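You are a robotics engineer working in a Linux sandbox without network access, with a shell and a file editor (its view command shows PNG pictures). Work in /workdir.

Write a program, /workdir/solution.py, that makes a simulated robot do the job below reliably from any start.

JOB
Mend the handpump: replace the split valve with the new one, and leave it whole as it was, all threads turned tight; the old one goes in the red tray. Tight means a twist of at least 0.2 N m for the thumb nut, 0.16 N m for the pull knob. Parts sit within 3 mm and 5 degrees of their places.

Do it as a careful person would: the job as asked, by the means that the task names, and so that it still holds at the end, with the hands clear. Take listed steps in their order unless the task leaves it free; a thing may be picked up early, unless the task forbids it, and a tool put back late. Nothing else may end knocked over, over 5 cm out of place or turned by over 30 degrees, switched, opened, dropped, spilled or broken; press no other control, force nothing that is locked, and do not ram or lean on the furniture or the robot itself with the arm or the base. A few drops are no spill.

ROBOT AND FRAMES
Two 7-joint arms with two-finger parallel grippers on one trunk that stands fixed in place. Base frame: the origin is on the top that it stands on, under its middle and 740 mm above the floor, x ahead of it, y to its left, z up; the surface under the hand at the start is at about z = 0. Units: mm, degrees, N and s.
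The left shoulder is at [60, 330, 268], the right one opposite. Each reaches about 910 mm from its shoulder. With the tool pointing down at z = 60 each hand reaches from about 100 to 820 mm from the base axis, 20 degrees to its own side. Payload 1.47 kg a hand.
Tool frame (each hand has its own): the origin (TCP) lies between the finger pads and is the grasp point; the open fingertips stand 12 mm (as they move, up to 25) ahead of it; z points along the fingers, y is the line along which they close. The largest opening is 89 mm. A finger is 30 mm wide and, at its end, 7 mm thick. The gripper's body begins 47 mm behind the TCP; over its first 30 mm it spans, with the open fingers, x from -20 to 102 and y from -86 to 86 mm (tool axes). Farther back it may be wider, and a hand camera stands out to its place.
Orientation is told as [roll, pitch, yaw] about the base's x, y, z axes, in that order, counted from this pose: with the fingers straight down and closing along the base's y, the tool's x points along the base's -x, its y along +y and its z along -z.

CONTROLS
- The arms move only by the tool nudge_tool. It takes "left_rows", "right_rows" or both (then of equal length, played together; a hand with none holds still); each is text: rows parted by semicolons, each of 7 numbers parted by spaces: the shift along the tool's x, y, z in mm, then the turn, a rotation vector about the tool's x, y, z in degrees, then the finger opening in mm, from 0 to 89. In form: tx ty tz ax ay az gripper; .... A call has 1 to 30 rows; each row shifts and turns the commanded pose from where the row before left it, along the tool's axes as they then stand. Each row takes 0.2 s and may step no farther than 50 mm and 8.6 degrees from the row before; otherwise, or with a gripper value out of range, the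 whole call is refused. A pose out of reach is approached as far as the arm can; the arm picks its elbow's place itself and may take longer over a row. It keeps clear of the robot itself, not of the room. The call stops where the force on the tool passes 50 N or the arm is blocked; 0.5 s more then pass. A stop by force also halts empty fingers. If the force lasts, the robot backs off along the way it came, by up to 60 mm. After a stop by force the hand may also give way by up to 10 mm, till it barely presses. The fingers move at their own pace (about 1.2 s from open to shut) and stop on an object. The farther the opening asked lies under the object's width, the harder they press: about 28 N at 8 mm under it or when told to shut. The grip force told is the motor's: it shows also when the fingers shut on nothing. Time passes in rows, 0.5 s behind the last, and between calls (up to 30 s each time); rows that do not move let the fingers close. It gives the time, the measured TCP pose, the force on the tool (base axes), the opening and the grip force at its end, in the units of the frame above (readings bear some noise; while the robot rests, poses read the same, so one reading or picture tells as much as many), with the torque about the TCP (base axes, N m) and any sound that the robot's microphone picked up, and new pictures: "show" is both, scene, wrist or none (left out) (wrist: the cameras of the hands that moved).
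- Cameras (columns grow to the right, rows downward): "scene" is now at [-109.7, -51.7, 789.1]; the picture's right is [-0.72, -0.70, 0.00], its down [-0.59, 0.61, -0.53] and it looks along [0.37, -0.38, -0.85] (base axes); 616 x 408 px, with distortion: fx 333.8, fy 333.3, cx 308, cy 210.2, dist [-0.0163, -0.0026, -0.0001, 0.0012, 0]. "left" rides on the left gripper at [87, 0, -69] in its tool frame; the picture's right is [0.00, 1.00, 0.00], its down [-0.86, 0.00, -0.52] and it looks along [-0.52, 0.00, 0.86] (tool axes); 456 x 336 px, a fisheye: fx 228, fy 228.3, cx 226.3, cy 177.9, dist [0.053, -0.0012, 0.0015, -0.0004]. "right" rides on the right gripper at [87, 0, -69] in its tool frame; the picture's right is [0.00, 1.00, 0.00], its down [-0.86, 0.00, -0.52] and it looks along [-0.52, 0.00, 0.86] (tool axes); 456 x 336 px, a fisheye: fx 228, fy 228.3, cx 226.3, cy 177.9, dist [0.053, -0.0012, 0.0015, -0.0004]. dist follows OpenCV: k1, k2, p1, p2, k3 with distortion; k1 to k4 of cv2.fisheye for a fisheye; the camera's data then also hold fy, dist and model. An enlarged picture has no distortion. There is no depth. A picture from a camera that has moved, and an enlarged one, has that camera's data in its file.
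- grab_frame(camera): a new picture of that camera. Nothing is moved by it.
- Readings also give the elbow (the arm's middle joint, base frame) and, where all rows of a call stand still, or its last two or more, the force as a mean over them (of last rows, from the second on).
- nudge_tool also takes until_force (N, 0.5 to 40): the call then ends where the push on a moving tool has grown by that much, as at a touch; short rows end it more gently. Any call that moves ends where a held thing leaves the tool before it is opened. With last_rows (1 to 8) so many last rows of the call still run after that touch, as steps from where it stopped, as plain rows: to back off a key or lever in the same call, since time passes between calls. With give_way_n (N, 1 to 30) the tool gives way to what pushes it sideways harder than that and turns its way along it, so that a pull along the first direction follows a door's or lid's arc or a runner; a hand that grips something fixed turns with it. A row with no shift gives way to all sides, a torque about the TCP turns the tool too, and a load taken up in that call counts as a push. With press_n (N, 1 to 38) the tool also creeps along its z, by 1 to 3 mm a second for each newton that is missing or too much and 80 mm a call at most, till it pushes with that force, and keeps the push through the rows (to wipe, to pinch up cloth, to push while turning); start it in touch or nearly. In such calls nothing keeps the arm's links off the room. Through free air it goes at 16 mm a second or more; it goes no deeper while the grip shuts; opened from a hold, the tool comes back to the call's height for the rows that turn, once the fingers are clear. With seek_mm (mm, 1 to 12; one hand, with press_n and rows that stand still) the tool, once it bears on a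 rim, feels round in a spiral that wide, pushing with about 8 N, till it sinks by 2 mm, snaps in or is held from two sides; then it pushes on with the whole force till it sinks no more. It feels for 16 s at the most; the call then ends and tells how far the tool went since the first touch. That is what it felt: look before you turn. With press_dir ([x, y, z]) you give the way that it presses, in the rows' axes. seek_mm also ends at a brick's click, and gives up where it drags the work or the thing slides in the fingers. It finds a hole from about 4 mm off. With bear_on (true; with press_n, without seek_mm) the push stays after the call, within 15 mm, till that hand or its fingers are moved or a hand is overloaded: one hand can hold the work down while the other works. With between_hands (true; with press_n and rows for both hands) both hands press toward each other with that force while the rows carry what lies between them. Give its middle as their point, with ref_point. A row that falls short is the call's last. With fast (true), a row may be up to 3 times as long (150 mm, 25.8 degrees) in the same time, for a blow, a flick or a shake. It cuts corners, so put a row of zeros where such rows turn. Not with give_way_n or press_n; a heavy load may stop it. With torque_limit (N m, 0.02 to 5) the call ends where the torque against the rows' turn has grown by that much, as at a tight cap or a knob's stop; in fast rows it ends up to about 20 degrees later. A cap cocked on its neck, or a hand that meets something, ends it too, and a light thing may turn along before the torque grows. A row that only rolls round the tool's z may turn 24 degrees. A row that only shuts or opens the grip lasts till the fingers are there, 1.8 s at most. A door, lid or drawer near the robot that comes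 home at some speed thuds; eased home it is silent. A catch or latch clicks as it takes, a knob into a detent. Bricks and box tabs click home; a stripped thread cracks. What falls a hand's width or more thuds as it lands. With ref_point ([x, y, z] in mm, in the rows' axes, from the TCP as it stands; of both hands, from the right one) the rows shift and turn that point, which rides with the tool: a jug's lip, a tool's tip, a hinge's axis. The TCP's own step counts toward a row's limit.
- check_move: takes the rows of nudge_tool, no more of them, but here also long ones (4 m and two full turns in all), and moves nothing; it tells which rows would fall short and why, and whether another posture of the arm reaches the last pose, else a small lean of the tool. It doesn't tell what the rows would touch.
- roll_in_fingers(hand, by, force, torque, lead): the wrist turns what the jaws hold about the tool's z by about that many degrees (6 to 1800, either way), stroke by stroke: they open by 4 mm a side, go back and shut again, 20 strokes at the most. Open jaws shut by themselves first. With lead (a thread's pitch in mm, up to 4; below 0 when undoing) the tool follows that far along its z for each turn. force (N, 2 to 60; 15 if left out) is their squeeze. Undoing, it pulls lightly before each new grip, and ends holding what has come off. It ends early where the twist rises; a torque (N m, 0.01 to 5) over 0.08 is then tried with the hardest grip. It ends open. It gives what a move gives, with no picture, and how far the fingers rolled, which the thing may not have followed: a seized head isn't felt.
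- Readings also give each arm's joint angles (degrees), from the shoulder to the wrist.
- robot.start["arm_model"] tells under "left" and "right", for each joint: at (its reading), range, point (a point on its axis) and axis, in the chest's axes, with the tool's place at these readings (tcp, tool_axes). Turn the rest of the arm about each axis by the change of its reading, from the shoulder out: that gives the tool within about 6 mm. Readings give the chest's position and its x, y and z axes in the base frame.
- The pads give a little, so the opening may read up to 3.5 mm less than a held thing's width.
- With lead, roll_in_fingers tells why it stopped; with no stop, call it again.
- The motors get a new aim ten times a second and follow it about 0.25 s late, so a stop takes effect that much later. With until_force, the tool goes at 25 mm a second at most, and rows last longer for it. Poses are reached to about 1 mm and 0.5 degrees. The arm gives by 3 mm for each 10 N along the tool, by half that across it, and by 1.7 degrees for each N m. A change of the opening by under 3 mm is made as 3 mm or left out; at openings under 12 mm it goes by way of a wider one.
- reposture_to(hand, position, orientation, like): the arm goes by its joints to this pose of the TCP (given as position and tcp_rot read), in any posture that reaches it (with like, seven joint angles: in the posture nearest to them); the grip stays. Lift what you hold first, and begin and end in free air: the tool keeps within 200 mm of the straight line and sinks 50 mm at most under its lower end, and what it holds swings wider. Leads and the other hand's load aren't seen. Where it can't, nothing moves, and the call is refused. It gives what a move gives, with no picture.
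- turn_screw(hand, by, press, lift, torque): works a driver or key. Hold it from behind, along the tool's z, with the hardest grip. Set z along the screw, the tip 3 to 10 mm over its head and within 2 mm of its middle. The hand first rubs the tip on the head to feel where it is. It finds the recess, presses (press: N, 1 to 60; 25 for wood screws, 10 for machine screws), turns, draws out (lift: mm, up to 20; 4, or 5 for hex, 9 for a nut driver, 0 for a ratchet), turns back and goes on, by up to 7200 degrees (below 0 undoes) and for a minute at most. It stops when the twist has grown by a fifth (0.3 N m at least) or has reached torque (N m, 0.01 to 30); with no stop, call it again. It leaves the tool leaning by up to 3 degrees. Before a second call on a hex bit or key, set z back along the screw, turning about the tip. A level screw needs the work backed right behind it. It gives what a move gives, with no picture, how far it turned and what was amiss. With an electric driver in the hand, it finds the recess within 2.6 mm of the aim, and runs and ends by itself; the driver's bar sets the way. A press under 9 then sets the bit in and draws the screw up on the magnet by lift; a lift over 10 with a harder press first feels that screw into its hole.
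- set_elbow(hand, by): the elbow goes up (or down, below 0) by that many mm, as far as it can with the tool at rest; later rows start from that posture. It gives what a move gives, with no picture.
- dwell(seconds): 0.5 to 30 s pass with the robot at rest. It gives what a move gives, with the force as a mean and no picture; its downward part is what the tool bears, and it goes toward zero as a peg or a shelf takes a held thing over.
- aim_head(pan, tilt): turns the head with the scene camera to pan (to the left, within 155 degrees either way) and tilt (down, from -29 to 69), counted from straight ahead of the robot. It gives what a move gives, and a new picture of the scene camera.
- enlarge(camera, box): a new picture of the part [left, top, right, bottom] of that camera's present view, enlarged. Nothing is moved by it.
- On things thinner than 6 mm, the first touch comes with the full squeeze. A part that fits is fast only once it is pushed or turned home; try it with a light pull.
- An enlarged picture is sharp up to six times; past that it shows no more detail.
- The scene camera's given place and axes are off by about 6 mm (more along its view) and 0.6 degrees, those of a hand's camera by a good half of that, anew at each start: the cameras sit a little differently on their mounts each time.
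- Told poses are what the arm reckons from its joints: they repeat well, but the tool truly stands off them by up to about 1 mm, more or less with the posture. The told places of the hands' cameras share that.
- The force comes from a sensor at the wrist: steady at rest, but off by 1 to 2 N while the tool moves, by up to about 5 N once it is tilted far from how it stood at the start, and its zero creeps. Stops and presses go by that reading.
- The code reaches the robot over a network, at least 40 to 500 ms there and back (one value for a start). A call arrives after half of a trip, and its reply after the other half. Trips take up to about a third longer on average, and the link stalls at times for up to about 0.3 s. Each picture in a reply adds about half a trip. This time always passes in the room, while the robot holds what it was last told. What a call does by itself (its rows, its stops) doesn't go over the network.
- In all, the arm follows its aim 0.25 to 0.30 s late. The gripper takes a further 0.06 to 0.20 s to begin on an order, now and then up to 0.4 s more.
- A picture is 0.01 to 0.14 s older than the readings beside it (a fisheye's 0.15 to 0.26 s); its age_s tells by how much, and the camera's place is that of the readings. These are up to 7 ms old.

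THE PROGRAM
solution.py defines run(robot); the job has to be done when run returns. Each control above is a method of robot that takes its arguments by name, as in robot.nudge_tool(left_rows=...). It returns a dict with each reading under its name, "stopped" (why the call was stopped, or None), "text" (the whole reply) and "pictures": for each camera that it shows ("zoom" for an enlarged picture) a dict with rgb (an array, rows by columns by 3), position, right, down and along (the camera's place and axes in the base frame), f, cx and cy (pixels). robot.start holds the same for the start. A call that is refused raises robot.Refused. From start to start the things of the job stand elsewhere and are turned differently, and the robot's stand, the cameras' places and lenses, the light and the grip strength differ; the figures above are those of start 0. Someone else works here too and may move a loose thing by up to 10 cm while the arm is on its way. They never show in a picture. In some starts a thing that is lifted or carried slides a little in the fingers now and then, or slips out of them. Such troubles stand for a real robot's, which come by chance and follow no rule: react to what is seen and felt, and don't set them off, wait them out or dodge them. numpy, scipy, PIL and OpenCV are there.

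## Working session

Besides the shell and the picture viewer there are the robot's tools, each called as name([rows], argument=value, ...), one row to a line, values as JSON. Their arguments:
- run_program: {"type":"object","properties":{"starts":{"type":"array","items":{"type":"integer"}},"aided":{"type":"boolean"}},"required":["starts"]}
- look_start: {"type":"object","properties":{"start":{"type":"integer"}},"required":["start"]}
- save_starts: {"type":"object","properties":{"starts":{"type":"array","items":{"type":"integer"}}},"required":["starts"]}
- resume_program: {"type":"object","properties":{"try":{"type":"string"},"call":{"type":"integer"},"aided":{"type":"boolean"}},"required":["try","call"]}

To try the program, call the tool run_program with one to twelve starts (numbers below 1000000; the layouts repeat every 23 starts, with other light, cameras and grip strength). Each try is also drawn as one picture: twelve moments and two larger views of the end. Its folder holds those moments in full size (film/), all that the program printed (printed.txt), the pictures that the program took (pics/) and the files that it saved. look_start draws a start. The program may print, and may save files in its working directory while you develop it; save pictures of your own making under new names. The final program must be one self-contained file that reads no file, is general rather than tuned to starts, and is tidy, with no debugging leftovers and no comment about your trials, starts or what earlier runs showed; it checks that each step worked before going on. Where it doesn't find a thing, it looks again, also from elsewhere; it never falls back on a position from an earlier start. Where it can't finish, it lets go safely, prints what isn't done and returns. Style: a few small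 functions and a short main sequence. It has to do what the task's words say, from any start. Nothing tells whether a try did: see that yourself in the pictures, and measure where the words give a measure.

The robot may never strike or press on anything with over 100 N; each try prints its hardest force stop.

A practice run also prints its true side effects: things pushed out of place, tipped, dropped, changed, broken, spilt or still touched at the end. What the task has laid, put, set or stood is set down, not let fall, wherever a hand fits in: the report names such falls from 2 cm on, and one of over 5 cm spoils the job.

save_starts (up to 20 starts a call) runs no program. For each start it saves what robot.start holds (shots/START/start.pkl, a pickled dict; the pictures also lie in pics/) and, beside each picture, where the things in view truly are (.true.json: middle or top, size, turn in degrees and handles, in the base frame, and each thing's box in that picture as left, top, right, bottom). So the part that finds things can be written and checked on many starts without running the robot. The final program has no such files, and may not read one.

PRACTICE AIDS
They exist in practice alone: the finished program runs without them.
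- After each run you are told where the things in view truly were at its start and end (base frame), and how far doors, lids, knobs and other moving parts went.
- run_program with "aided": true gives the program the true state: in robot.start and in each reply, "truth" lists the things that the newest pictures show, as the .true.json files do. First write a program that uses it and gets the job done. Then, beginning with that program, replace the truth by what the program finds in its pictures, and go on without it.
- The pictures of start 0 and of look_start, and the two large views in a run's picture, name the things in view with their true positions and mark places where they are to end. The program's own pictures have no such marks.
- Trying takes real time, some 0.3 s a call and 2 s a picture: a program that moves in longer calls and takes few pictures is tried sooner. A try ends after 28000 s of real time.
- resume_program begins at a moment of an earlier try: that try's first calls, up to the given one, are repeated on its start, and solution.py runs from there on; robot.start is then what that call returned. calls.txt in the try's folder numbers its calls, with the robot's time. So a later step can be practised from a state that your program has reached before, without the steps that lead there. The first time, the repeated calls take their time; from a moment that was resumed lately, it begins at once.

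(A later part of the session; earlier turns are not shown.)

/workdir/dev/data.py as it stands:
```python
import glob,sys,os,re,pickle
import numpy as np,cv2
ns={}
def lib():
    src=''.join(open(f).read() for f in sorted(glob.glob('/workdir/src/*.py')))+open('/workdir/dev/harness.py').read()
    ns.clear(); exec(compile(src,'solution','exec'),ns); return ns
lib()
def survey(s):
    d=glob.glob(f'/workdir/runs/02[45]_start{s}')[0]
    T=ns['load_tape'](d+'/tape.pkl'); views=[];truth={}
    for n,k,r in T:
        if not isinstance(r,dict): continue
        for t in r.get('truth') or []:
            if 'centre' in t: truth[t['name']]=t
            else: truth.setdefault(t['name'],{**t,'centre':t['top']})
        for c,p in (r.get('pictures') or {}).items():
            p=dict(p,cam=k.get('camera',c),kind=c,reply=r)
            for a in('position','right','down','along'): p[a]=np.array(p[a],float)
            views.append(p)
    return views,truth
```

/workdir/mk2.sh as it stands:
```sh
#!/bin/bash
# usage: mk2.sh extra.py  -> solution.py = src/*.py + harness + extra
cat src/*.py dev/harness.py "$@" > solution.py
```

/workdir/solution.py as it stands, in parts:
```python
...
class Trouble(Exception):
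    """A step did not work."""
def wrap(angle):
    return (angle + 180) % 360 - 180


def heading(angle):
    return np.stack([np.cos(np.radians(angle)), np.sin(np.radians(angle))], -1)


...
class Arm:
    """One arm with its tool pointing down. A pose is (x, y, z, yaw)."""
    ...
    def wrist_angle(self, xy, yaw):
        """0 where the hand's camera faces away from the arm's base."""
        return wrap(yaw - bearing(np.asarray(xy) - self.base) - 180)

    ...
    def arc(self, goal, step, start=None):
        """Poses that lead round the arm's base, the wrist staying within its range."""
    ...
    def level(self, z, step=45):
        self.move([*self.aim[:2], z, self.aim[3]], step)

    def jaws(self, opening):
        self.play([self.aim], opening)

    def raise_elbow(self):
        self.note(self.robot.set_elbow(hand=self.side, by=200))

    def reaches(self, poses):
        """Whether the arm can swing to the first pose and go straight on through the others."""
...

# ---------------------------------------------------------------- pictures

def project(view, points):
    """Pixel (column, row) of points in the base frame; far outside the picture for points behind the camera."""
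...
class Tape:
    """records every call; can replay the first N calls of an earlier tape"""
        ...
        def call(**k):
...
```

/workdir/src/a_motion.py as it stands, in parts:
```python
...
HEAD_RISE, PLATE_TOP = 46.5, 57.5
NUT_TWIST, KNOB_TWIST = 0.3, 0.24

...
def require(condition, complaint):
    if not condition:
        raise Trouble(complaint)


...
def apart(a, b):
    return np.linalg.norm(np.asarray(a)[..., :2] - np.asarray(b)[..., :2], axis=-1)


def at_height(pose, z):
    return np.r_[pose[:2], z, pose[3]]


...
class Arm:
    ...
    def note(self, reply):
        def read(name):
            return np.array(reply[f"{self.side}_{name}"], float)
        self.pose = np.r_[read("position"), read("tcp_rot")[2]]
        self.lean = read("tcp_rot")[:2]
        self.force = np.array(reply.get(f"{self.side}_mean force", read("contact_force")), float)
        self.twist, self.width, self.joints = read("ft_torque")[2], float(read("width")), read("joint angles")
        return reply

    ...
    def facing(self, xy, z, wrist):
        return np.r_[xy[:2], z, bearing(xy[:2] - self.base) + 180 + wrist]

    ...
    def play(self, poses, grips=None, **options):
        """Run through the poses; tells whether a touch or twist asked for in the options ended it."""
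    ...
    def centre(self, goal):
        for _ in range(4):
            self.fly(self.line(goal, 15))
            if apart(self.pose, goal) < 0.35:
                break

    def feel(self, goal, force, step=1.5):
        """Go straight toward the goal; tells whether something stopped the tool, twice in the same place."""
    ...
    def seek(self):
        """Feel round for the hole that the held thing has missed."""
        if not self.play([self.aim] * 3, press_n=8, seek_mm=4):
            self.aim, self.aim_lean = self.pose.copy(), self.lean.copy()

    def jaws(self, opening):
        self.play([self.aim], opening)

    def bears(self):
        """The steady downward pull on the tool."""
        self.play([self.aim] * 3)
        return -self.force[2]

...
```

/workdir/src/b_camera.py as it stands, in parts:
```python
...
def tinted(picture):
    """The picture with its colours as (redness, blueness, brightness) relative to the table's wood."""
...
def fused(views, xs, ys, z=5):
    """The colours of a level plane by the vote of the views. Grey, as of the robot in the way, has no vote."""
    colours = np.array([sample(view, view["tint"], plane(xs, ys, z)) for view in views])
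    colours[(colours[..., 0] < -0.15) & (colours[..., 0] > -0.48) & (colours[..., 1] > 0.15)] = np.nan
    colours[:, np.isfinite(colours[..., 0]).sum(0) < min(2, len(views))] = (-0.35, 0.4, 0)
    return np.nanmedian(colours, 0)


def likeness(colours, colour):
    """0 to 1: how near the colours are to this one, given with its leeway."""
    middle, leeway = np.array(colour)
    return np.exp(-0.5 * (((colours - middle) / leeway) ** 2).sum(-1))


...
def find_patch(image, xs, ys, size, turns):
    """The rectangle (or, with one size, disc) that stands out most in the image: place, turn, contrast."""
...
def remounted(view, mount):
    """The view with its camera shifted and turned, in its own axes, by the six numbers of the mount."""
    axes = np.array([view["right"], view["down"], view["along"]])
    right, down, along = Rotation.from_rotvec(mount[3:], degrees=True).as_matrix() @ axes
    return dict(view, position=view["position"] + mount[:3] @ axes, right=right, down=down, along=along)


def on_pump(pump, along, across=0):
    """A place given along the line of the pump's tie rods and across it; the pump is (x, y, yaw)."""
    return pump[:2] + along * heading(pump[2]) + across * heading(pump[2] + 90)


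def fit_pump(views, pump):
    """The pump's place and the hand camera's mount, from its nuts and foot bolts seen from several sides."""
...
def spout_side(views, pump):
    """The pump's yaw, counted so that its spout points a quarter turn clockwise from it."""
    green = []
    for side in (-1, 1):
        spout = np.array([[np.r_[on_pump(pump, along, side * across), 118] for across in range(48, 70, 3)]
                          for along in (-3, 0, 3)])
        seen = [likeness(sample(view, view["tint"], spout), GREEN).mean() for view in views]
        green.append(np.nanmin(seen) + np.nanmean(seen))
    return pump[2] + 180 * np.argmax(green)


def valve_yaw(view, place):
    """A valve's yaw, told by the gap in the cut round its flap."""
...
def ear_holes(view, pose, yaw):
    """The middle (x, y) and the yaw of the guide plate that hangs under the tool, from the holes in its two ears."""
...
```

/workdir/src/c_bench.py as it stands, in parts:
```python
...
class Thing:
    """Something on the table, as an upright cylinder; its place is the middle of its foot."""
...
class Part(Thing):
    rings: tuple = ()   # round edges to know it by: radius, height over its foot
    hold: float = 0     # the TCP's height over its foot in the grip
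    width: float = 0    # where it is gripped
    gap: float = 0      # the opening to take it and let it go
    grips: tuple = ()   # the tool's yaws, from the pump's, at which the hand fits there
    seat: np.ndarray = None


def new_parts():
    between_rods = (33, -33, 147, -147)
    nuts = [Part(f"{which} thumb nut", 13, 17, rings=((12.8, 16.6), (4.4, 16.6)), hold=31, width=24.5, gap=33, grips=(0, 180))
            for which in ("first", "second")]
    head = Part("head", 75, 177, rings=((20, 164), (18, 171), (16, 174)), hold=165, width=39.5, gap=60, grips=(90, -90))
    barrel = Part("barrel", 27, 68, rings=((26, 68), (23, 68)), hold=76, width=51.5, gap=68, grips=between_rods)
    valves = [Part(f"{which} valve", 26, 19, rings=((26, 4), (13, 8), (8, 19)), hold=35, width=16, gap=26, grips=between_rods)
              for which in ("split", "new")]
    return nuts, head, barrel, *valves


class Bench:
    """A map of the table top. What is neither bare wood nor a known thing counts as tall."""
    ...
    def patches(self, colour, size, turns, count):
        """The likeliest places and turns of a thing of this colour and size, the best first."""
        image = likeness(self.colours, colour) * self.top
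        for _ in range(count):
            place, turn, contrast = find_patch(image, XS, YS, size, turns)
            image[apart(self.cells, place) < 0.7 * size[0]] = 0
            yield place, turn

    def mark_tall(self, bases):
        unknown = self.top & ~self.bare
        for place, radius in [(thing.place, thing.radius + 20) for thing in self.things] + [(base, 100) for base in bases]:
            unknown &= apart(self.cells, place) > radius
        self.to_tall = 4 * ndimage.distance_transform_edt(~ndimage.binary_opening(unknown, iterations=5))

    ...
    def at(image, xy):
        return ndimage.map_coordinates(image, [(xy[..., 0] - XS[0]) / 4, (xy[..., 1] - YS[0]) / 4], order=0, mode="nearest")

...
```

View /workdir/view/a.png

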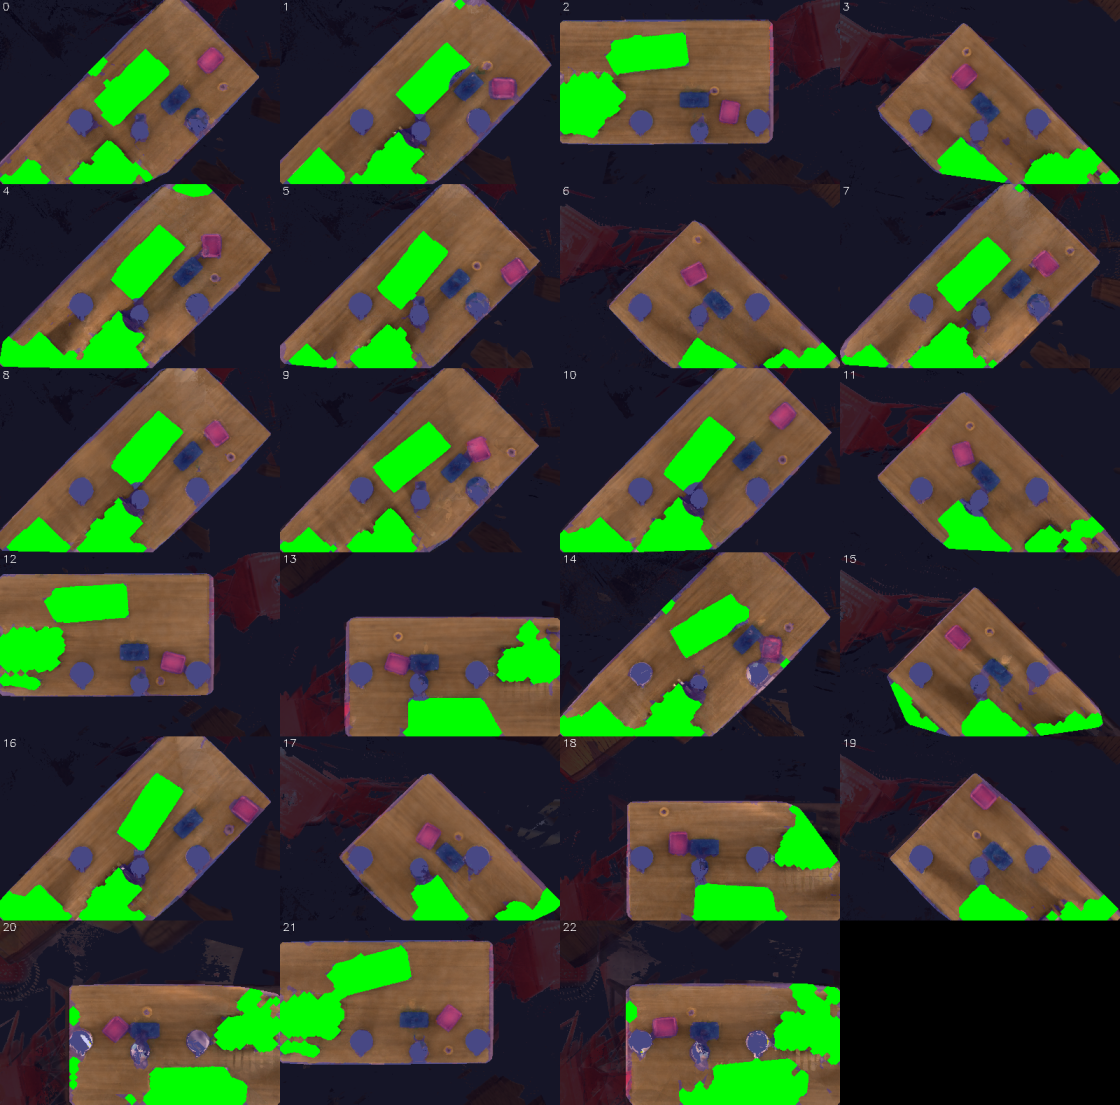

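```bash
cd /workdir; python3 - <<'E'
import sys; sys.path.insert(0,'dev')
from data import *
V,T=survey(2)
for v in V[13:]:
    print(v['kind'],v['rgb'].shape,np.round(v['along'],3),np.round(v['right'],3),round(v['f']),round(v['cx']),round(v['cy']),v['position'])
s=open('src/b_camera.py').read()
s=s.replace("green.append(np.nanmin(seen) + np.nanmean(seen))","green.append(np.nansum(np.square(seen)))")
open('src/b_camera.py','w').write(s)
s=open('src/c_bench.py').read()
s=s.replace("image = likeness(self.colours, colour) * self.top","image = likeness(self.colours, colour) * self.top * (4 * ndimage.distance_transform_edt(~self.bare) < size[-1] / 2 + 20)")
s=s.replace('''    def mark_tall(self, bases):
        unknown = self.top & ~self.bare
        for place, radius in [(thing.place, thing.radius + 20) for thing in self.things] + [(base, 100) for base in bases]:
''','''    def mark_tall(self, known):
        unknown = self.top & ~self.bare
        for place, radius in known:
''')
open('src/c_bench.py','w').write(s)
s=open('src/a_motion.py').read()
s=s.replace('''        self.play([self.aim], opening)''','''        self.play([self.aim] * 2, [self.grip, opening])''')
s=s.replace("NUT_TWIST, KNOB_TWIST = 0.3, 0.24","NUT_TWIST, KNOB_TWIST, SWEEP = 0.3, 0.24, 40")
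open('src/a_motion.py','w').write(s)
E
```

```text
right (336, 456, 3) [-0.458  0.247 -0.854] [-0.475 -0.88   0.   ] 228 226 178 [257.5 -11.9 448.4]
right (336, 456, 3) [-0.458  0.247 -0.854] [-0.475 -0.88   0.   ] 228 226 178 [257.  -12.3 338.4]
zoom (456, 456, 3) [-0.458  0.247 -0.854] [-0.475 -0.88   0.   ] 396 231 276 [257.  -12.3 338.6]
right (336, 456, 3) [-0.163 -0.488 -0.858] [ 0.948 -0.319  0.001] 228 226 178 [207.2 112.2 339.2]
zoom (456, 456, 3) [-0.163 -0.488 -0.858] [ 0.948 -0.319  0.001] 396 228 276 [207.2 112.2 339.2]
right (336, 456, 3) [ 0.509 -0.08  -0.857] [ 0.15   0.989 -0.004] 228 226 178 [ 94.2  43.2 338.6]
zoom (456, 456, 3) [ 0.509 -0.08  -0.857] [ 0.15   0.989 -0.004] 396 228 276 [ 94.2  43.2 338.8]
right (336, 456, 3) [-0.298 -0.423 -0.856] [ 0.821 -0.57  -0.004] 228 226 178 [279.1 -15.6 399.4]
right (336, 456, 3) [-0.298 -0.423 -0.856] [ 0.822 -0.57  -0.004] 228 226 178 [279.  -15.7 199.4]
zoom (456, 456, 3) [-0.298 -0.423 -0.856] [ 0.822 -0.57  -0.004] 991 225 361 [279.  -15.7 199.6]
right (336, 456, 3) [-0.16  -0.494 -0.855] [ 0.95  -0.311  0.002] 228 226 178 [137.5 -87.  398.9]
right (336, 456, 3) [-0.156 -0.495 -0.855] [ 0.953 -0.303  0.002] 228 226 178 [136.9 -86.6 229. ]
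zoom (456, 456, 3) [-0.156 -0.495 -0.855] [ 0.953 -0.303  0.002] 498 229 334 [137.  -86.6 229.1]
```

```bash
cd /workdir; cat > src/d_job.py <<'E'


# ---------------------------------------------------------------- the job

class Job:
    def __init__(self, robot):
        self.robot, self.arms = robot, [Arm(robot, side) for side in ("left", "right")]
        self.nuts, self.head, self.barrel, self.old_valve, self.new_valve = new_parts()
        self.pump, self.tray = Thing("pump", 60, ROD_TOP), Thing("tray", 70, 24)
        self.views, self.mount, self.arm = [], np.zeros(6), None
        self.held, self.held_shift, self.held_turn = None, 0, 0

    # ---- getting about

    def travel(self, goal):
        """Go up as far as the way needs, across, and gently down to the pose."""
        arm = self.arm
        way = np.vstack([arm.aim, arm.arc(goal, 12)])
        for z in np.arange(max(arm.aim[2], goal[2]), 490, 10):
            way[:, 2] = z
            if self.bench.room(way, arm.base, self.held).min() > 14:
                break
        if z > arm.aim[2]:
            arm.level(z)
        arm.fly(arm.arc(at_height(goal, z), 35))
        if abs(arm.joints[2]) > 25:
            arm.raise_elbow()
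        require(z < goal[2] + 1 or not arm.feel(goal, 6, 10), "something is in the hand's way")

    def rate(self, poses, sweep=0, skip=None):
        """Poses are better the more room they leave and the less they wind the wrist."""
        if skip is None:
            skip = [thing for thing in self.bench.things if apart(thing.place, poses[0]) < thing.radius]
        wrist = abs(self.arm.wrist_angle(poses)) + sweep
        room = self.bench.room(poses, self.arm.base, self.held, skip)
        return np.minimum(room, 35) - 0.08 * wrist - 3 * np.maximum(wrist - 135, 0)

    def choose(self, poses, scores):
        """The best of the poses that the arm can reach from above."""
        for _ in range(40):
            pose = poses[np.argmax(scores)]
            if scores.max() > -np.inf and self.arm.reaches([at_height(pose, 350), pose]):
                return pose
            scores = np.where((apart(poses, pose) < 20) & (abs(wrap(poses[:, 3] - pose[3])) < 10), -np.inf, scores)
        raise Trouble("the arm cannot reach the place")

    def hover(self, place, z, wrist=None):
        """Bring the camera over a place."""
        poses = np.array([self.arm.facing(place, z, angle) for angle in range(-120, 121, 20)])
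        wish = 0 if wrist is None else abs(self.arm.wrist_angle(poses) - wrist)
        self.travel(self.choose(poses, self.rate(poses) - wish))

    # ---- looking

    def close_up(self, point, span):
        """An enlarged picture from the hand of what lies within the span round a point."""
        side = self.arm.side
        frame = self.robot.grab_frame(camera=side)["pictures"][side]
        pixels = project(frame, point + span * np.c_[heading(np.arange(0, 360, 45)), np.zeros(8)])
        box = np.clip(np.r_[pixels.min(0), pixels.max(0)], 0, frame["rgb"].shape[1::-1] * 2)
        zoom = self.robot.enlarge(camera=side, box=box.astype(int).tolist())["pictures"]["zoom"]
        return remounted(tinted(zoom), self.mount)

    def look_round(self):
        """Pictures of the whole table, from other places on each call. Leaves the arms out at the sides."""
        radius = 420 - 4 * len(self.views)
        for arm, angles in zip(self.arms, ((-20, 35, 90), (55, 5, -45, -90))):
            arm.level(max(arm.aim[2], 400))
            for angle in angles:
                arm.fly(arm.arc(arm.facing(arm.base + radius * heading(angle), 430, 0), 45))
                if angle in (angles[0], angles[-1]):
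                    arm.raise_elbow()
                self.views.append(tinted(self.robot.grab_frame(camera=arm.side)["pictures"][arm.side]))
        self.views += [tinted(self.robot.aim_head(pan=pan, tilt=64)["pictures"]["scene"]) for pan in (-55, 0, 55)]

    def survey(self):
        """Map the table, pick the arm that has the most room, and measure the pump and the new valve with it."""
        self.look_round()
        bench = self.bench = Bench(self.views)
        valves = list(bench.patches(TAN, (52,), [0], 4))
        for thing, (place, yaw) in ((self.pump, next(bench.patches(GREEN, (165, 88), range(0, 180, 5), 1))),
                                    (self.tray, next(bench.patches(RED, (120, 96), range(0, 180, 5), 1))),
                                    (self.new_valve, valves[0])):
            thing.place, thing.yaw = np.r_[place, 0], yaw
        bench.things = [self.pump, self.tray, self.new_valve]
        bench.mark_tall([(self.pump.place, 110), (self.tray.place, 90), (self.new_valve.place, 45), ((0, 0), 100),
                         *((arm.base, 100) for arm in self.arms)])
        self.idle = max(self.arms, key=lambda arm: min(apart(thing.place, arm.base) for thing in bench.things))
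        self.arm, = (arm for arm in self.arms if arm is not self.idle)
        self.measure_pump()
        self.locate(self.new_valve, [np.r_[place, 0] for place, _ in valves[1:]])

    def measure_pump(self):
        self.mount, views = np.zeros(6), []
        for wrist in (-100, 0, 100):
            self.hover(self.pump.place, 270, wrist)
            views.append(self.close_up(self.pump.place + (0, 0, 160), 85))
        pump, self.mount = fit_pump(views, np.r_[self.pump.place[:2], self.pump.yaw])
        pump[2] = spout_side([remounted(view, self.mount) for view in views], pump)
        self.pump.place, self.pump.yaw = np.r_[pump[:2], 0], pump[2]
        for part, along, z in ((self.nuts[0], ROD_SPAN, NUT_HOME), (self.nuts[1], -ROD_SPAN, NUT_HOME), (self.head, 0, 43),
                               (self.barrel, 0, 28), (self.old_valve, 0, 24), (self.new_valve, 0, 24)):
            part.seat = np.r_[on_pump(pump, along), z]
            self.check_grips(part)
        for part in (*self.nuts, self.head, self.barrel, self.old_valve):
            part.place, part.yaw, part.untouched = part.seat.copy(), pump[2], True
            self.bench.things.append(part)

    def check_grips(self, part):
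        """Keep those ways to hold the part in the pump that the arm reaches with room to spare, the best first."""
        sweep = np.r_[0, 0, 0, SWEEP if part in self.nuts else 0]
        poses = part.poses(part.seat, self.pump.yaw + np.array(part.grips))
        scores = self.rate(poses, sweep[3])
        good = [i for i in np.argsort(-scores) if self.arm.reaches([at_height(poses[i], 350), poses[i] + sweep, poses[i] - sweep])]
        require(good, f"the arm cannot reach the {part.name}")
        part.grips = [part.grips[i] for i in good if scores[i] > scores[good[0]] - 12]

    def guesses(self, part, others):
        """Where to look for a part: where it was, then where wider views from several sides show its like."""
        last, tried = part.place, [thing.place for thing in self.bench.things if isinstance(thing, Part) and thing is not part]
        yield last
        for wrist in (0, 100, -100):
            self.hover(last, 340, wrist)
            view = self.close_up(np.r_[last[:2], part.height], 170)
            place = np.r_[find_rings(view, last, part.rings, 150, 1.2, tried)[0], 0]
            tried.append(place)
            yield place
        yield from others

    def locate(self, part, others=()):
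        """Look at a part from close by and note where it is."""
        for place in self.guesses(part, others):
            if self.bench.at(self.bench.to_tall, place[None])[0] < 15:
                continue
            part.place = place
            self.hover(place, place[2] + part.hold + 95)
            view = self.close_up(place + (0, 0, part.rings[0][1]), part.rings[0][0] + 22)
            found, score = find_rings(view, place, [(radius, place[2] + z) for radius, z in part.rings], 12, 0.4)
            if score > part.likeness:
                part.place = np.r_[found, place[2]]
                if part is self.new_valve:
                    part.yaw = valve_yaw(view, part.place)
                return
        raise Trouble(f"the {part.name} is not seen")

    def locate_tray(self):
        for wrist, z in ((None, 260), (None, 260), (90, 380), (None, 260), (-90, 380), (None, 260)):
            self.hover(self.tray.place, z, wrist)
            view = remounted(tinted(self.robot.grab_frame(camera=self.arm.side)["pictures"][self.arm.side]), self.mount)
            xs, ys = np.add.outer(self.tray.place[:2], np.arange(-200, 200, 3.0))
            place, yaw, contrast = find_patch(likeness(fused([view], xs, ys, 20), RED), xs, ys, (120, 96), range(0, 180, 5))
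            near = apart(place, self.tray.place) < 20
            if contrast > 0.25:
                self.tray.place, self.tray.yaw = np.r_[place, 0], yaw
                if near:
                    return
        raise Trouble("the red tray is not seen")

    # ---- taking and leaving parts

    def grips_it(self, part):
        return abs(self.arm.width - part.width) < 3.5

    def take(self, part):
        arm = self.arm
        if not part.untouched:
            self.locate(part)
        part.untouched, in_pump = False, apart(part.place, part.seat) < 8
        free = [] if in_pump else range(0, 360, 20)
        poses = part.poses(part.place, np.r_[(self.pump.yaw if in_pump else part.yaw) + np.array(part.grips), free])
        pose = poses[0] if in_pump else self.choose(poses, self.rate(poses) - 25 * (np.arange(len(poses)) >= len(part.grips)))
        arm.jaws(part.gap if in_pump else part.gap + 12)
        self.travel(pose + (0, 0, 30, 0))
        arm.centre(pose + (0, 0, 30, 0))
        require(not arm.feel(pose, 6, 4), f"the fingers hit something at the {part.name}")
        if in_pump and part in self.nuts:
            self.unscrew(part)
        else:
            arm.jaws(part.width - 10)
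        require(self.grips_it(part), f"the fingers missed the {part.name}")
        self.held, self.held_turn = part, arm.pose[3] - part.yaw
        self.held_shift = (part.place[:2] - arm.pose[:2]) @ heading(arm.pose[3])
        if part is self.head:
            self.lift_head(in_pump)
        else:
            arm.level(arm.aim[2] + 15, 4)

    def lift_head(self, in_pump):
        """The head, the gasket and the guide plate come along on the plunger."""
        empty = self.arm.bears()
        self.arm.level(350 if in_pump else 185, 5)
        require(self.arm.bears() - empty > 4.5, "the head does not hang on the plunger")

    def let_go(self, z):
        part, arm = self.held, self.arm
        require(self.grips_it(part), f"the {part.name} has slipped out")
        part.place = np.r_[arm.pose[:2] + self.held_shift * heading(arm.pose[3]), z]
        part.yaw, self.held = arm.pose[3] - self.held_turn, None
        arm.jaws(part.gap)

    def set_down(self, pose):
        self.travel(pose + (0, 0, 15, 0))
        require(self.arm.feel(pose - (0, 0, 5, 0), 4), f"the {self.held.name} does not touch down")
        self.let_go(pose[2] - self.held.hold)

    def park(self, part):
        """Stand the held part on bare wood, out of the way of the work to come."""
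        bench, arm = self.bench, self.arm
        spots = bench.cells[::3, ::3][bench.to_edge[::3, ::3] > part.radius + 20]
        clear = (abs(apart(spots, arm.base) - 410) < 195) & (apart(spots, self.idle.base) > 260)
        for thing in (self.pump, self.tray, self.new_valve):
            clear &= (apart(spots, thing.place) > part.radius + (115 if part.height > 30 else 70)) | (thing is part)
        yaws = [arm.pose[3]] if part is self.head else range(0, 360, 30)
        poses = np.vstack([part.poses(spots[clear], yaw) for yaw in yaws])
        require(len(poses), f"there is no room for the {part.name}")
        wide = np.minimum(bench.at(bench.to_edge, poses) - part.radius, 60)
        pose = self.choose(poses, self.rate(poses, skip=()) + 0.2 * wide - 0.05 * apart(poses, arm.pose))
        bench.things.append(Thing("blocked spot", part.radius, 30, np.r_[pose[:2], -100]))
        self.set_down(pose)
        bench.things.pop()

    def discard(self, part):
        """Lay the held part in the tray, off its middle if that is easier to reach."""
        self.locate_tray()
        tray = np.r_[self.tray.place[:2], self.tray.yaw]
        spots = np.array([np.r_[on_pump(tray, along, across), 4] for along in (0, -20, 20) for across in (0, -9, 9)])
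        poses = np.vstack([part.poses(spots, yaw) for yaw in range(0, 360, 20)])
        cramped = np.maximum(190 - apart(poses, self.arm.base), 0) + np.maximum(250 - apart(poses, self.idle.base), 0)
        self.set_down(self.choose(poses, self.rate(poses) - 0.5 * apart(poses, tray) - 2 * cramped))

    # ---- putting the pump together

    def insert(self, part, z=None, force=8):
        """Lower the held part to its seat, feeling round for it if need be."""
        arm, z = self.arm, z or part.seat[2]
        grips = np.array(part.grips)
        pose, = part.poses(np.r_[part.seat[:2], z], self.pump.yaw + grips[[np.argmin(abs(wrap(grips - self.held_turn)))]])
        pose[:2] -= self.held_shift * heading(pose[3])
        self.travel(pose + (0, 0, 20, 0))
        arm.centre(pose + (0, 0, 20, 0))
        arm.feel(pose - (0, 0, 5, 0), force)
        if arm.pose[2] > pose[2] + 3:
            arm.seek()
        require(abs(arm.pose[2] - pose[2]) < 3, f"the {part.name} does not go to its seat")
        self.let_go(z)

    def fit_head(self, head):
        """Hang the head over the rods by what its holes show, lower it home, and try the knob's thread."""
        arm = self.arm
        self.travel(np.r_[head.seat[:2], 345, self.pump.yaw + self.held_turn])
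        for _ in range(4):
            view = self.close_up(arm.pose[:3] + (0, 0, PLATE_TOP - head.hold), 75)
            middle, yaw = ear_holes(view, arm.pose, arm.pose[3] - self.held_turn)
            self.held_turn = arm.pose[3] - yaw
            error = np.r_[head.seat[:2] - middle, 0, wrap(self.pump.yaw - yaw)]
            if np.linalg.norm(error) < 0.6:
                break
            arm.centre(arm.pose + error)
        line, weight, home = arm.pose.copy(), arm.bears(), head.seat[2] + head.hold
        for z in (310, 275):
            require(not arm.feel(at_height(line, z), 3) and arm.bears() > weight - 2, "the head catches on the rods")
        arm.feel(at_height(line, home + HEAD_RISE - 5), 4)
        require(arm.pose[2] < home + HEAD_RISE + 6, "the head does not sit on the barrel")
        arm.feel(at_height(line, home), 12)
        require(arm.pose[2] < home + 8, "the plunger does not go down")
        tight = self.wind(KNOB_TWIST, 60)
        arm.play([arm.aim + (0, 0, 0, 3)])
        self.let_go(head.seat[2])
        require(tight, "the knob does not get tight")

    def stroke(self, nut, sense, pace=20, **options):
        """Let the nut go, go back, grip it and turn it: undoing with sense 1, under a light pull; else under a light push."""
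        arm = self.arm
        start, = nut.poses(np.r_[nut.seat[:2], nut.place[2]], [self.pump.yaw + nut.grips[0] - sense * SWEEP])
        back = start + np.outer(np.linspace(1, 0, 5), (0, 0, 0, wrap(arm.aim[3] - start[3])))
        arm.play([arm.aim, arm.aim, *back, start], [arm.grip] + [nut.gap] * 6 + [nut.width - 10])
        require(self.grips_it(nut), f"the fingers missed the {nut.name}")
        angles = sense * np.arange(pace, 2 * SWEEP + 1, pace)
        stopped = arm.play(start + (0, 0, 1.5 * sense, 0) + np.outer(angles, (0, 0, PITCH / 360, 1)), **options)
        nut.place[2] = np.clip(nut.place[2] + PITCH * wrap(arm.pose[3] - start[3]) / 360, NUT_HOME, THREAD_START)
        return stopped

    def comes_off(self):
        return not self.arm.feel(self.arm.aim + (0, 0, 4, 0), 3, 1)

    def unscrew(self, nut):
        for _ in range(50):
            self.stroke(nut, 1)
            if nut.place[2] > THREAD_START - 1.5 and self.arm.force[2] > -2 and self.comes_off():
                return
        raise Trouble(f"the {nut.name} does not come off")

    def wind(self, twist, most):
        """Turn on clockwise in small steps; tells whether the twist rose to this much."""
        for _ in range(int(most / 2)):
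            if self.arm.twist >= twist:
                break
            self.arm.play([self.arm.aim - (0, 0, 0, 2)] * 2)
        return self.arm.twist >= twist

    def start_nut(self, nut):
        self.insert(nut, THREAD_START, 4)
        self.tighten(nut, 0.12)

    def tighten(self, nut, twist=NUT_TWIST):
        if apart(self.arm.pose, nut.seat) > 5:
            self.arm.jaws(nut.gap)
            self.travel(nut.poses(nut.place, [self.pump.yaw + nut.grips[0]])[0])
        for _ in range(50):
            if self.stroke(nut, -1, 20 if nut.place[2] > NUT_HOME + 0.7 else 4, torque_limit=0.8 * twist + 0.04) and self.wind(twist, 8):
                self.arm.jaws(nut.gap)
                return
        raise Trouble(f"the {nut.name} does not get tight")

    # ---- steps and their upsets

    def shift(self, part, put):
        if self.held and put != self.park:
            self.park(self.held)
        if not self.held:
            self.take(part)
        put(part)

    def take_stock(self):
        """After an upset: a part that has left the fingers is to be looked for below them."""
        part, arm = self.held, self.arm
        if part and not self.grips_it(part):
            over_seat = apart(arm.pose, part.seat) < 8
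            part.place, self.held = np.r_[arm.pose[:2], part.seat[2] * over_seat], None
        if arm and not self.held and arm.grip < arm.width + 2:
            arm.jaws(min(arm.width + 10, 89))

    def manage(self, name, step, *args):
        """Do a step, in up to four tries."""
        for _ in range(4):
            try:
                step(*args)
                return True
            except (Trouble, self.robot.Refused) as trouble:
                print(f"{name}: {trouble}")
                self.take_stock()
        return False

    def withdraw(self):
        if self.held:
            self.park(self.held)
        if self.arm:
            self.travel(self.arm.facing(self.arm.pose, 430, 0))


def run(robot):
    job = Job(robot)
    first, second = job.nuts
    steps = [("find the pump, the new valve and the tray", job.survey),
             ("take off the first nut", job.shift, first, job.park),
             ("take off the second nut", job.shift, second, job.park),
             ("lift off the head", job.shift, job.head, job.park),
             ("lift out the barrel", job.shift, job.barrel, job.park),
             ("put the split valve in the tray", job.shift, job.old_valve, job.discard),
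             ("put in the new valve", job.shift, job.new_valve, job.insert),
             ("put back the barrel", job.shift, job.barrel, job.insert),
             ("put back the head", job.shift, job.head, job.fit_head),
             ("run down the second nut", job.shift, second, job.start_nut),
             ("run down the first nut", job.shift, first, job.start_nut),
             ("tighten the second nut", job.tighten, second),
             ("tighten the first nut", job.tighten, first),
             ("try the second nut again", job.tighten, second)]
    while steps and job.manage(*steps[0]):
        steps.pop(0)
    job.manage("let go and clear the hand", job.withdraw)
    print("Not done: " + "; ".join(name for name, *_ in steps) if steps else "The pump is mended.")
E
python3 - <<'E'
s=open('/workdir/src/c_bench.py').read()
s=s.replace('''    seat: np.ndarray = None

''','''    likeness: float = 0.5
    seat: np.ndarray = None
    untouched: bool = False

    def poses(self, places, yaws):
        """The tool's poses that hold the part at these places, with these yaws."""
        x, y, z = np.transpose(places)
        return np.stack(np.broadcast_arrays(x, y, z + self.hold, yaws), -1)

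''')
s=s.replace("gap=60, grips=(90, -90))","gap=60, grips=(90, -90), likeness=0.3)")
open('/workdir/src/c_bench.py','w').write(s)
E
cat > dev/log.py <<'E'
# ---- development logging
REPLAY=None
_run=run
TAPE=None
def _truth(name):
    key={'first':'thumb nut','secon':'thumb nut','head':'pull knob','barre':'pump barrel','split':'split valve','new v':'new valve'}[name[:5]]
    return [t for t in getattr(TAPE,'last_truth',[]) if t['name']==key]
def _p(*a):
    print('%6.1f #%d'%(TAPE.t,len(TAPE.log)-1),*[np.round(x,2 if np.abs(x).max()<2 else 1) if isinstance(x,(np.ndarray,float)) else x for x in a],file=LOG,flush=True)
def _hook(cls,name,after):
    f=getattr(cls,name)
    def g(self,*a,**k):
        try: r=f(self,*a,**k)
        except Trouble as e:
            _p('!!',name,e); raise
        after(self,r,*a,**k); return r
    setattr(cls,name,g)
_fr=find_rings
LAST={}
def find_rings(view,guess,rings,reach,cell,taken=()):
    r=_fr(view,guess,rings,reach,cell,taken); LAST['r']=r
    if reach>8 and reach!=18: _p('   rings',len(rings),reach,r[0],r[0]-guess[:2],round(float(r[1]),2))
    return r
def _loc(s,r,part,*a):
    ts=[t for t in _truth(part.name) if 'centre' in t]
    if ts:
        t=min(ts,key=lambda t:apart(t['centre'],part.place)); _p('locate',part.name,part.place,'err',part.place[:2]-t['centre'][:2],'yaw',round(wrap(part.yaw)),t['yaw'],'tilt',t['tilt'])
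    else: _p('locate',part.name,part.place)
_hook(Job,'locate',_loc)
_hook(Job,'measure_pump',lambda s,r:_p('pump',s.arm.side,s.pump.place,float(s.pump.yaw),'mount',s.mount,[p.grips for p in(*s.nuts,s.head,s.barrel)]))
_hook(Job,'locate_tray',lambda s,r:_p('tray',s.tray.place,s.tray.yaw))
_hook(Job,'take',lambda s,r,p:_p('took',p.name,s.arm.pose,'w',s.arm.width,'shift',float(s.held_shift),'F',s.arm.force))
_lg=Job.let_go
def _let(s,z):
    _p('let go',s.held.name,s.arm.pose,'dz',float(s.arm.pose[2]-z-s.held.hold),'w',s.arm.width,'F',s.arm.force,'phi',round(s.arm.wrist_angle(s.arm.pose))); _lg(s,z)
Job.let_go=_let
_hook(Job,'stroke',lambda s,r,n,sense,*a,**k:_p('  stroke',sense,float(n.place[2]),'yaw',round(wrap(s.arm.pose[3]-s.pump.yaw-n.grips[0])),'F',s.arm.force,'T',float(s.arm.twist),'w',s.arm.width,'STOP' if r else ''))
_hook(Job,'wind',lambda s,r,*a:_p(' wind',a,r,float(s.arm.twist),float(s.arm.pose[3])))
_hook(Job,'travel',lambda s,r,g:_p(' travel',g,'J',np.round(s.arm.joints)))
_hook(Arm,'feel',lambda s,r,g,f,*a:_p('  feel',float(g[2]),f,r,float(s.pose[2]),'F',s.force) if r or f<6 else 0)
_hook(Arm,'bears',lambda s,r:_p('  bears',float(r)))
_hook(Arm,'seek',lambda s,r:_p(' SEEK',s.pose))
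_note=Arm.note
def _n(s,r):
    x=[l for l in r.get('text','').split('\n') if l and not l.startswith(('t:','left_','right_','chest','head pan','left joints','right joints')) and 'the torque grew' not in l and 'the force' not in l]
    if x and TAPE and len(TAPE.log)>1: _p('   >',' / '.join(x)[:260])
    return _note(s,r)
Arm.note=_n
def run(robot):
    global TAPE,LOG
    LOG=open('log.txt','w'); TAPE=Tape(robot,REPLAY); T=time.time()
    _run(TAPE); print('sim',round(TAPE.t),'real',round(time.time()-T),'calls',len(TAPE.log))
E
./mk2.sh dev/log.py; python3 -c "import ast;ast.parse(open('solution.py').read())"; wc -l src/*
```

```text
  181 src/a_motion.py
  181 src/b_camera.py
   83 src/c_bench.py
  371 src/d_job.py
  816 total
```

run_program(starts=[2,0,13], aided=true)

```text
start 2: the program ran to its end; ended at 707 s after 325 calls; force stops 0; side effects: none; picture: runs/026_start2/film.png
truly, at the start (base frame, mm): new valve middle [230.0, -87.0, 10.0], turned 90.0 degrees; pump barrel middle [180.0, 30.0, 62.0], turned -90.0 degrees; spout head middle [158.0, 30.0, 111.0], turned -90.0 degrees; red gasket middle [180.0, 30.0, 136.0], turned -90.0 degrees; guide plate middle [180.0, 30.0, 151.0], turned -90.0 degrees; thumb nut middle [180.0, 82.0, 155.0], turned -90.0 degrees; thumb nut middle [180.0, -22.0, 155.0], turned -90.0 degrees; pull knob middle [180.0, 30.0, 197.0], turned -90.0 degrees; red tray top [111.0, -170.0, 4.0], turned -10.0 degrees; leaflet middle [445.0, 280.0, 133.0], turned -83.0 degrees
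truly, at the end (base frame, mm): new valve middle [230.0, -87.0, 10.0], turned 90.0 degrees; pump barrel middle [180.0, 30.0, 62.0], turned -90.0 degrees; pump plunger middle [389.0, -199.0, 72.0], turned -90.0 degrees; spout head middle [368.0, -199.0, 23.0], turned -90.0 degrees; guide plate middle [389.0, -199.0, 62.0], turned -90.0 degrees; thumb nut middle [419.0, -57.0, 8.0], turned -157.0 degrees; thumb nut middle [336.0, -68.0, 8.0], turned -157.0 degrees; pull knob middle [386.0, -199.0, 154.0], turned -90.0 degrees; split valve middle [180.0, 30.0, 34.0], turned -90.0 degrees; red tray top [111.0, -170.0, 4.0], turned -10.0 degrees; end wall middle [128.0, 651.0, 53.0], turned -90.0 degrees; entrance gate middle [2.0, 760.0, 32.0], turned -90.0 degrees; white long wall middle [192.0, 739.0, 53.0], turned -180.0 degrees; yellow front wall middle [192.0, 697.0, 53.0], turned -180.0 degrees; feeder tub middle [6.0, 620.0, 47.0], turned 0.0 degrees; comb frame middle [220.0, 582.0, 60.0], turned -90.0 degrees
put the split valve in the tray: something is in the hand's way
put the split valve in the tray: something is in the hand's way
put the split valve in the tray: something is in the hand's way
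put the split valve in the tray: the split valve is not seen
Not done: put the split valve in the tray; put in the new valve; put back the barrel; put back the head; run down the second nut; run down the first nut; tighten the second nut; tighten the first nut; try the second nut again
sim 707 real 762 calls 326

start 0: the program ran to its end; ended at 677 s after 327 calls; force stops 0; side effects: none; picture: runs/026_start0/film.png
truly, at the start (base frame, mm): new valve middle [251.0, -476.0, 10.0], turned -101.0 degrees; pump barrel middle [177.0, -205.0, 62.0], turned -45.0 degrees; spout head middle [161.0, -220.0, 111.0], turned -45.0 degrees; red gasket middle [177.0, -205.0, 136.0], turned -45.0 degrees; guide plate middle [177.0, -205.0, 151.0], turned -45.0 degrees; thumb nut middle [140.0, -168.0, 155.0], turned -45.0 degrees; thumb nut middle [214.0, -242.0, 155.0], turned -45.0 degrees; pull knob middle [177.0, -205.0, 197.0], turned -45.0 degrees; red tray top [403.0, -403.0, 4.0], turned -45.0 degrees; red tray middle [403.0, -403.0, 12.0], turned -45.0 degrees; leaflet middle [224.0, 45.0, 133.0], turned -41.0 degrees
truly, at the end (base frame, mm): new valve middle [251.0, -476.0, 10.0], turned -101.0 degrees; pump barrel middle [177.0, -205.0, 62.0], turned -45.0 degrees; spout head middle [162.0, -220.0, 111.0], turned -45.0 degrees; red gasket middle [177.0, -205.0, 136.0], turned -45.0 degrees; guide plate middle [177.0, -205.0, 151.0], turned -45.0 degrees; thumb nut middle [-143.0, -128.0, 8.0], turned 6.0 degrees; thumb nut middle [-61.0, -140.0, 8.0], turned -83.0 degrees; pull knob middle [177.0, -205.0, 197.0], turned -45.0 degrees; red tray top [403.0, -403.0, 4.0], turned -45.0 degrees; comb frame middle [-109.0, 137.0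, 60.0], turned -45.0 degrees; comb frame middle [-134.0, 163.0, 60.0], turned -45.0 degrees; leaflet middle [257.0, 46.0, 133.0], turned -47.0 degrees; queen excluder middle [-226.0, 96.0, 54.0], turned 45.0 degrees; comb frame middle [-160.0, 188.0, 60.0], turned -45.0 degrees; comb frame middle [-185.0, 214.0, 60.0], turned -45.0 degrees
take off the first nut: the arm was stopped: stopped in row 4 (right hand): the held thing left the tool; the commanded pose is now the measured one
lift off the head: the arm was stopped: out of reach
lift off the head: the arm cannot reach the place
lift off the head: the arm cannot reach the place
lift off the head: the arm cannot reach the place
let go and clear the hand: the arm was stopped: out of reach
let go and clear the hand: the arm was stopped: out of reach
let go and clear the hand: the arm was stopped: out of reach
let go and clear the hand: the arm was stopped: out of reach
Not done: lift off the head; lift out the barrel; put the split valve in the tray; put in the new valve; put back the barrel; put back the head; run down the second nut; run down the first nut; tighten the second nut; tighten the first nut; try the second nut again
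sim 677 real 780 calls 328

start 13: the program crashed; ended at 925 s after 472 calls; force stops 1, the hardest at 67 N; side effects: none; picture: runs/026_start13/film.png
truly, at the start (base frame, mm): new valve middle [269.0, 119.0, 10.0], turned 121.0 degrees; pump barrel middle [120.0, -30.0, 62.0], turned 90.0 degrees; spout head middle [142.0, -30.0, 111.0], turned 90.0 degrees; red gasket middle [120.0, -30.0, 136.0], turned 90.0 degrees; guide plate middle [120.0, -30.0, 151.0], turned 90.0 degrees; thumb nut middle [120.0, -82.0, 155.0], turned 90.0 degrees; thumb nut middle [120.0, 22.0, 155.0], turned 90.0 degrees; pull knob middle [120.0, -30.0, 197.0], turned 90.0 degrees; red tray top [113.0, 123.0, 4.0], turned 72.0 degrees
truly, at the end (base frame, mm): 
*k)
           ~^^^^^^^^^^^^^
  File "solution.py", line 581, in locate
    self.hover(place, place[2] + part.hold + 95)
    ~~~~~~~~~~^^^^^^^^^^^^^^^^^^^^^^^^^^^^^^^^^^
  File "solution.py", line 496, in hover
    self.travel(self.choose(poses, self.rate(poses) - wish))
    ~~~~~~~~~~~^^^^^^^^^^^^^^^^^^^^^^^^^^^^^^^^^^^^^^^^^^^^^
  File "solution.py", line 877, in g
    try: r=f(self,*a,**k)
           ~^^^^^^^^^^^^^
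  File "solution.py", line 470, in travel
    arm.fly(arm.arc(at_height(goal, z), 35))
    ~~~~~~~^^^^^^^^^^^^^^^^^^^^^^^^^^^^^^^^^
  File "solution.py", line 138, in fly
    self.play(poses)
    ~~~~~~~~~^^^^^^^
  File "solution.py", line 116, in play
    require(options and reply["stopped"], f"the arm was stopped: {reply['stopped'] or 'out of reach'}")
    ~~~~~~~^^^^^^^^^^^^^^^^^^^^^^^^^^^^^^^^^^^^^^^^^^^^^^^^^^^^^^^^^^^^^^^^^^^^^^^^^^^^^^^^^^^^^^^^^^^^
  File "solution.py", line 32, in require
    raise Trouble(complaint)
<run_path>.Trouble: the arm was stopped: stopped in row 4 (left hand): the force on the tool passed its limit at 67 N (the readings are from after the stop) (hand on the robot's body); the commanded pose is now the measured one

During handling of the above exception, another exception occurred:

Traceback (most recent call last):
  File "solution.py", line 916, in run
    _run(TAPE); print('sim',round(TAPE.t),'real',round(time.time()-T),'calls',len(TAPE.log))
    ~~~~^^^^^^
  File "solution.py", line 813, in run
    while steps and job.manage(*steps[0]):
                    ~~~~~~~~~~^^^^^^^^^^^
  File "solution.py", line 786, in manage
    self.take_stock()
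    ~~~~~~~~~~~~~~~^^
  File "solution.py", line 776, in take_stock
    arm.jaws(min(arm.width + 10, 89))
    ~~~~~~~~^^^^^^^^^^^^^^^^^^^^^^^^^
  File "solution.py", line 167, in jaws
    self.play([self.aim] * 2, [self.grip, opening])
    ~~~~~~~~~^^^^^^^^^^^^^^^^^^^^^^^^^^^^^^^^^^^^^^
  File "solution.py", line 116, in play
    require(options and reply["stopped"], f"the arm was stopped: {reply['stopped'] or 'out of reach'}")
    ~~~~~~~^^^^^^^^^^^^^^^^^^^^^^^^^^^^^^^^^^^^^^^^^^^^^^^^^^^^^^^^^^^^^^^^^^^^^^^^^^^^^^^^^^^^^^^^^^^^
  File "solution.py", line 32, in require
    raise Trouble(complaint)
<run_path>.Trouble: the arm was stopped: out of reach
```

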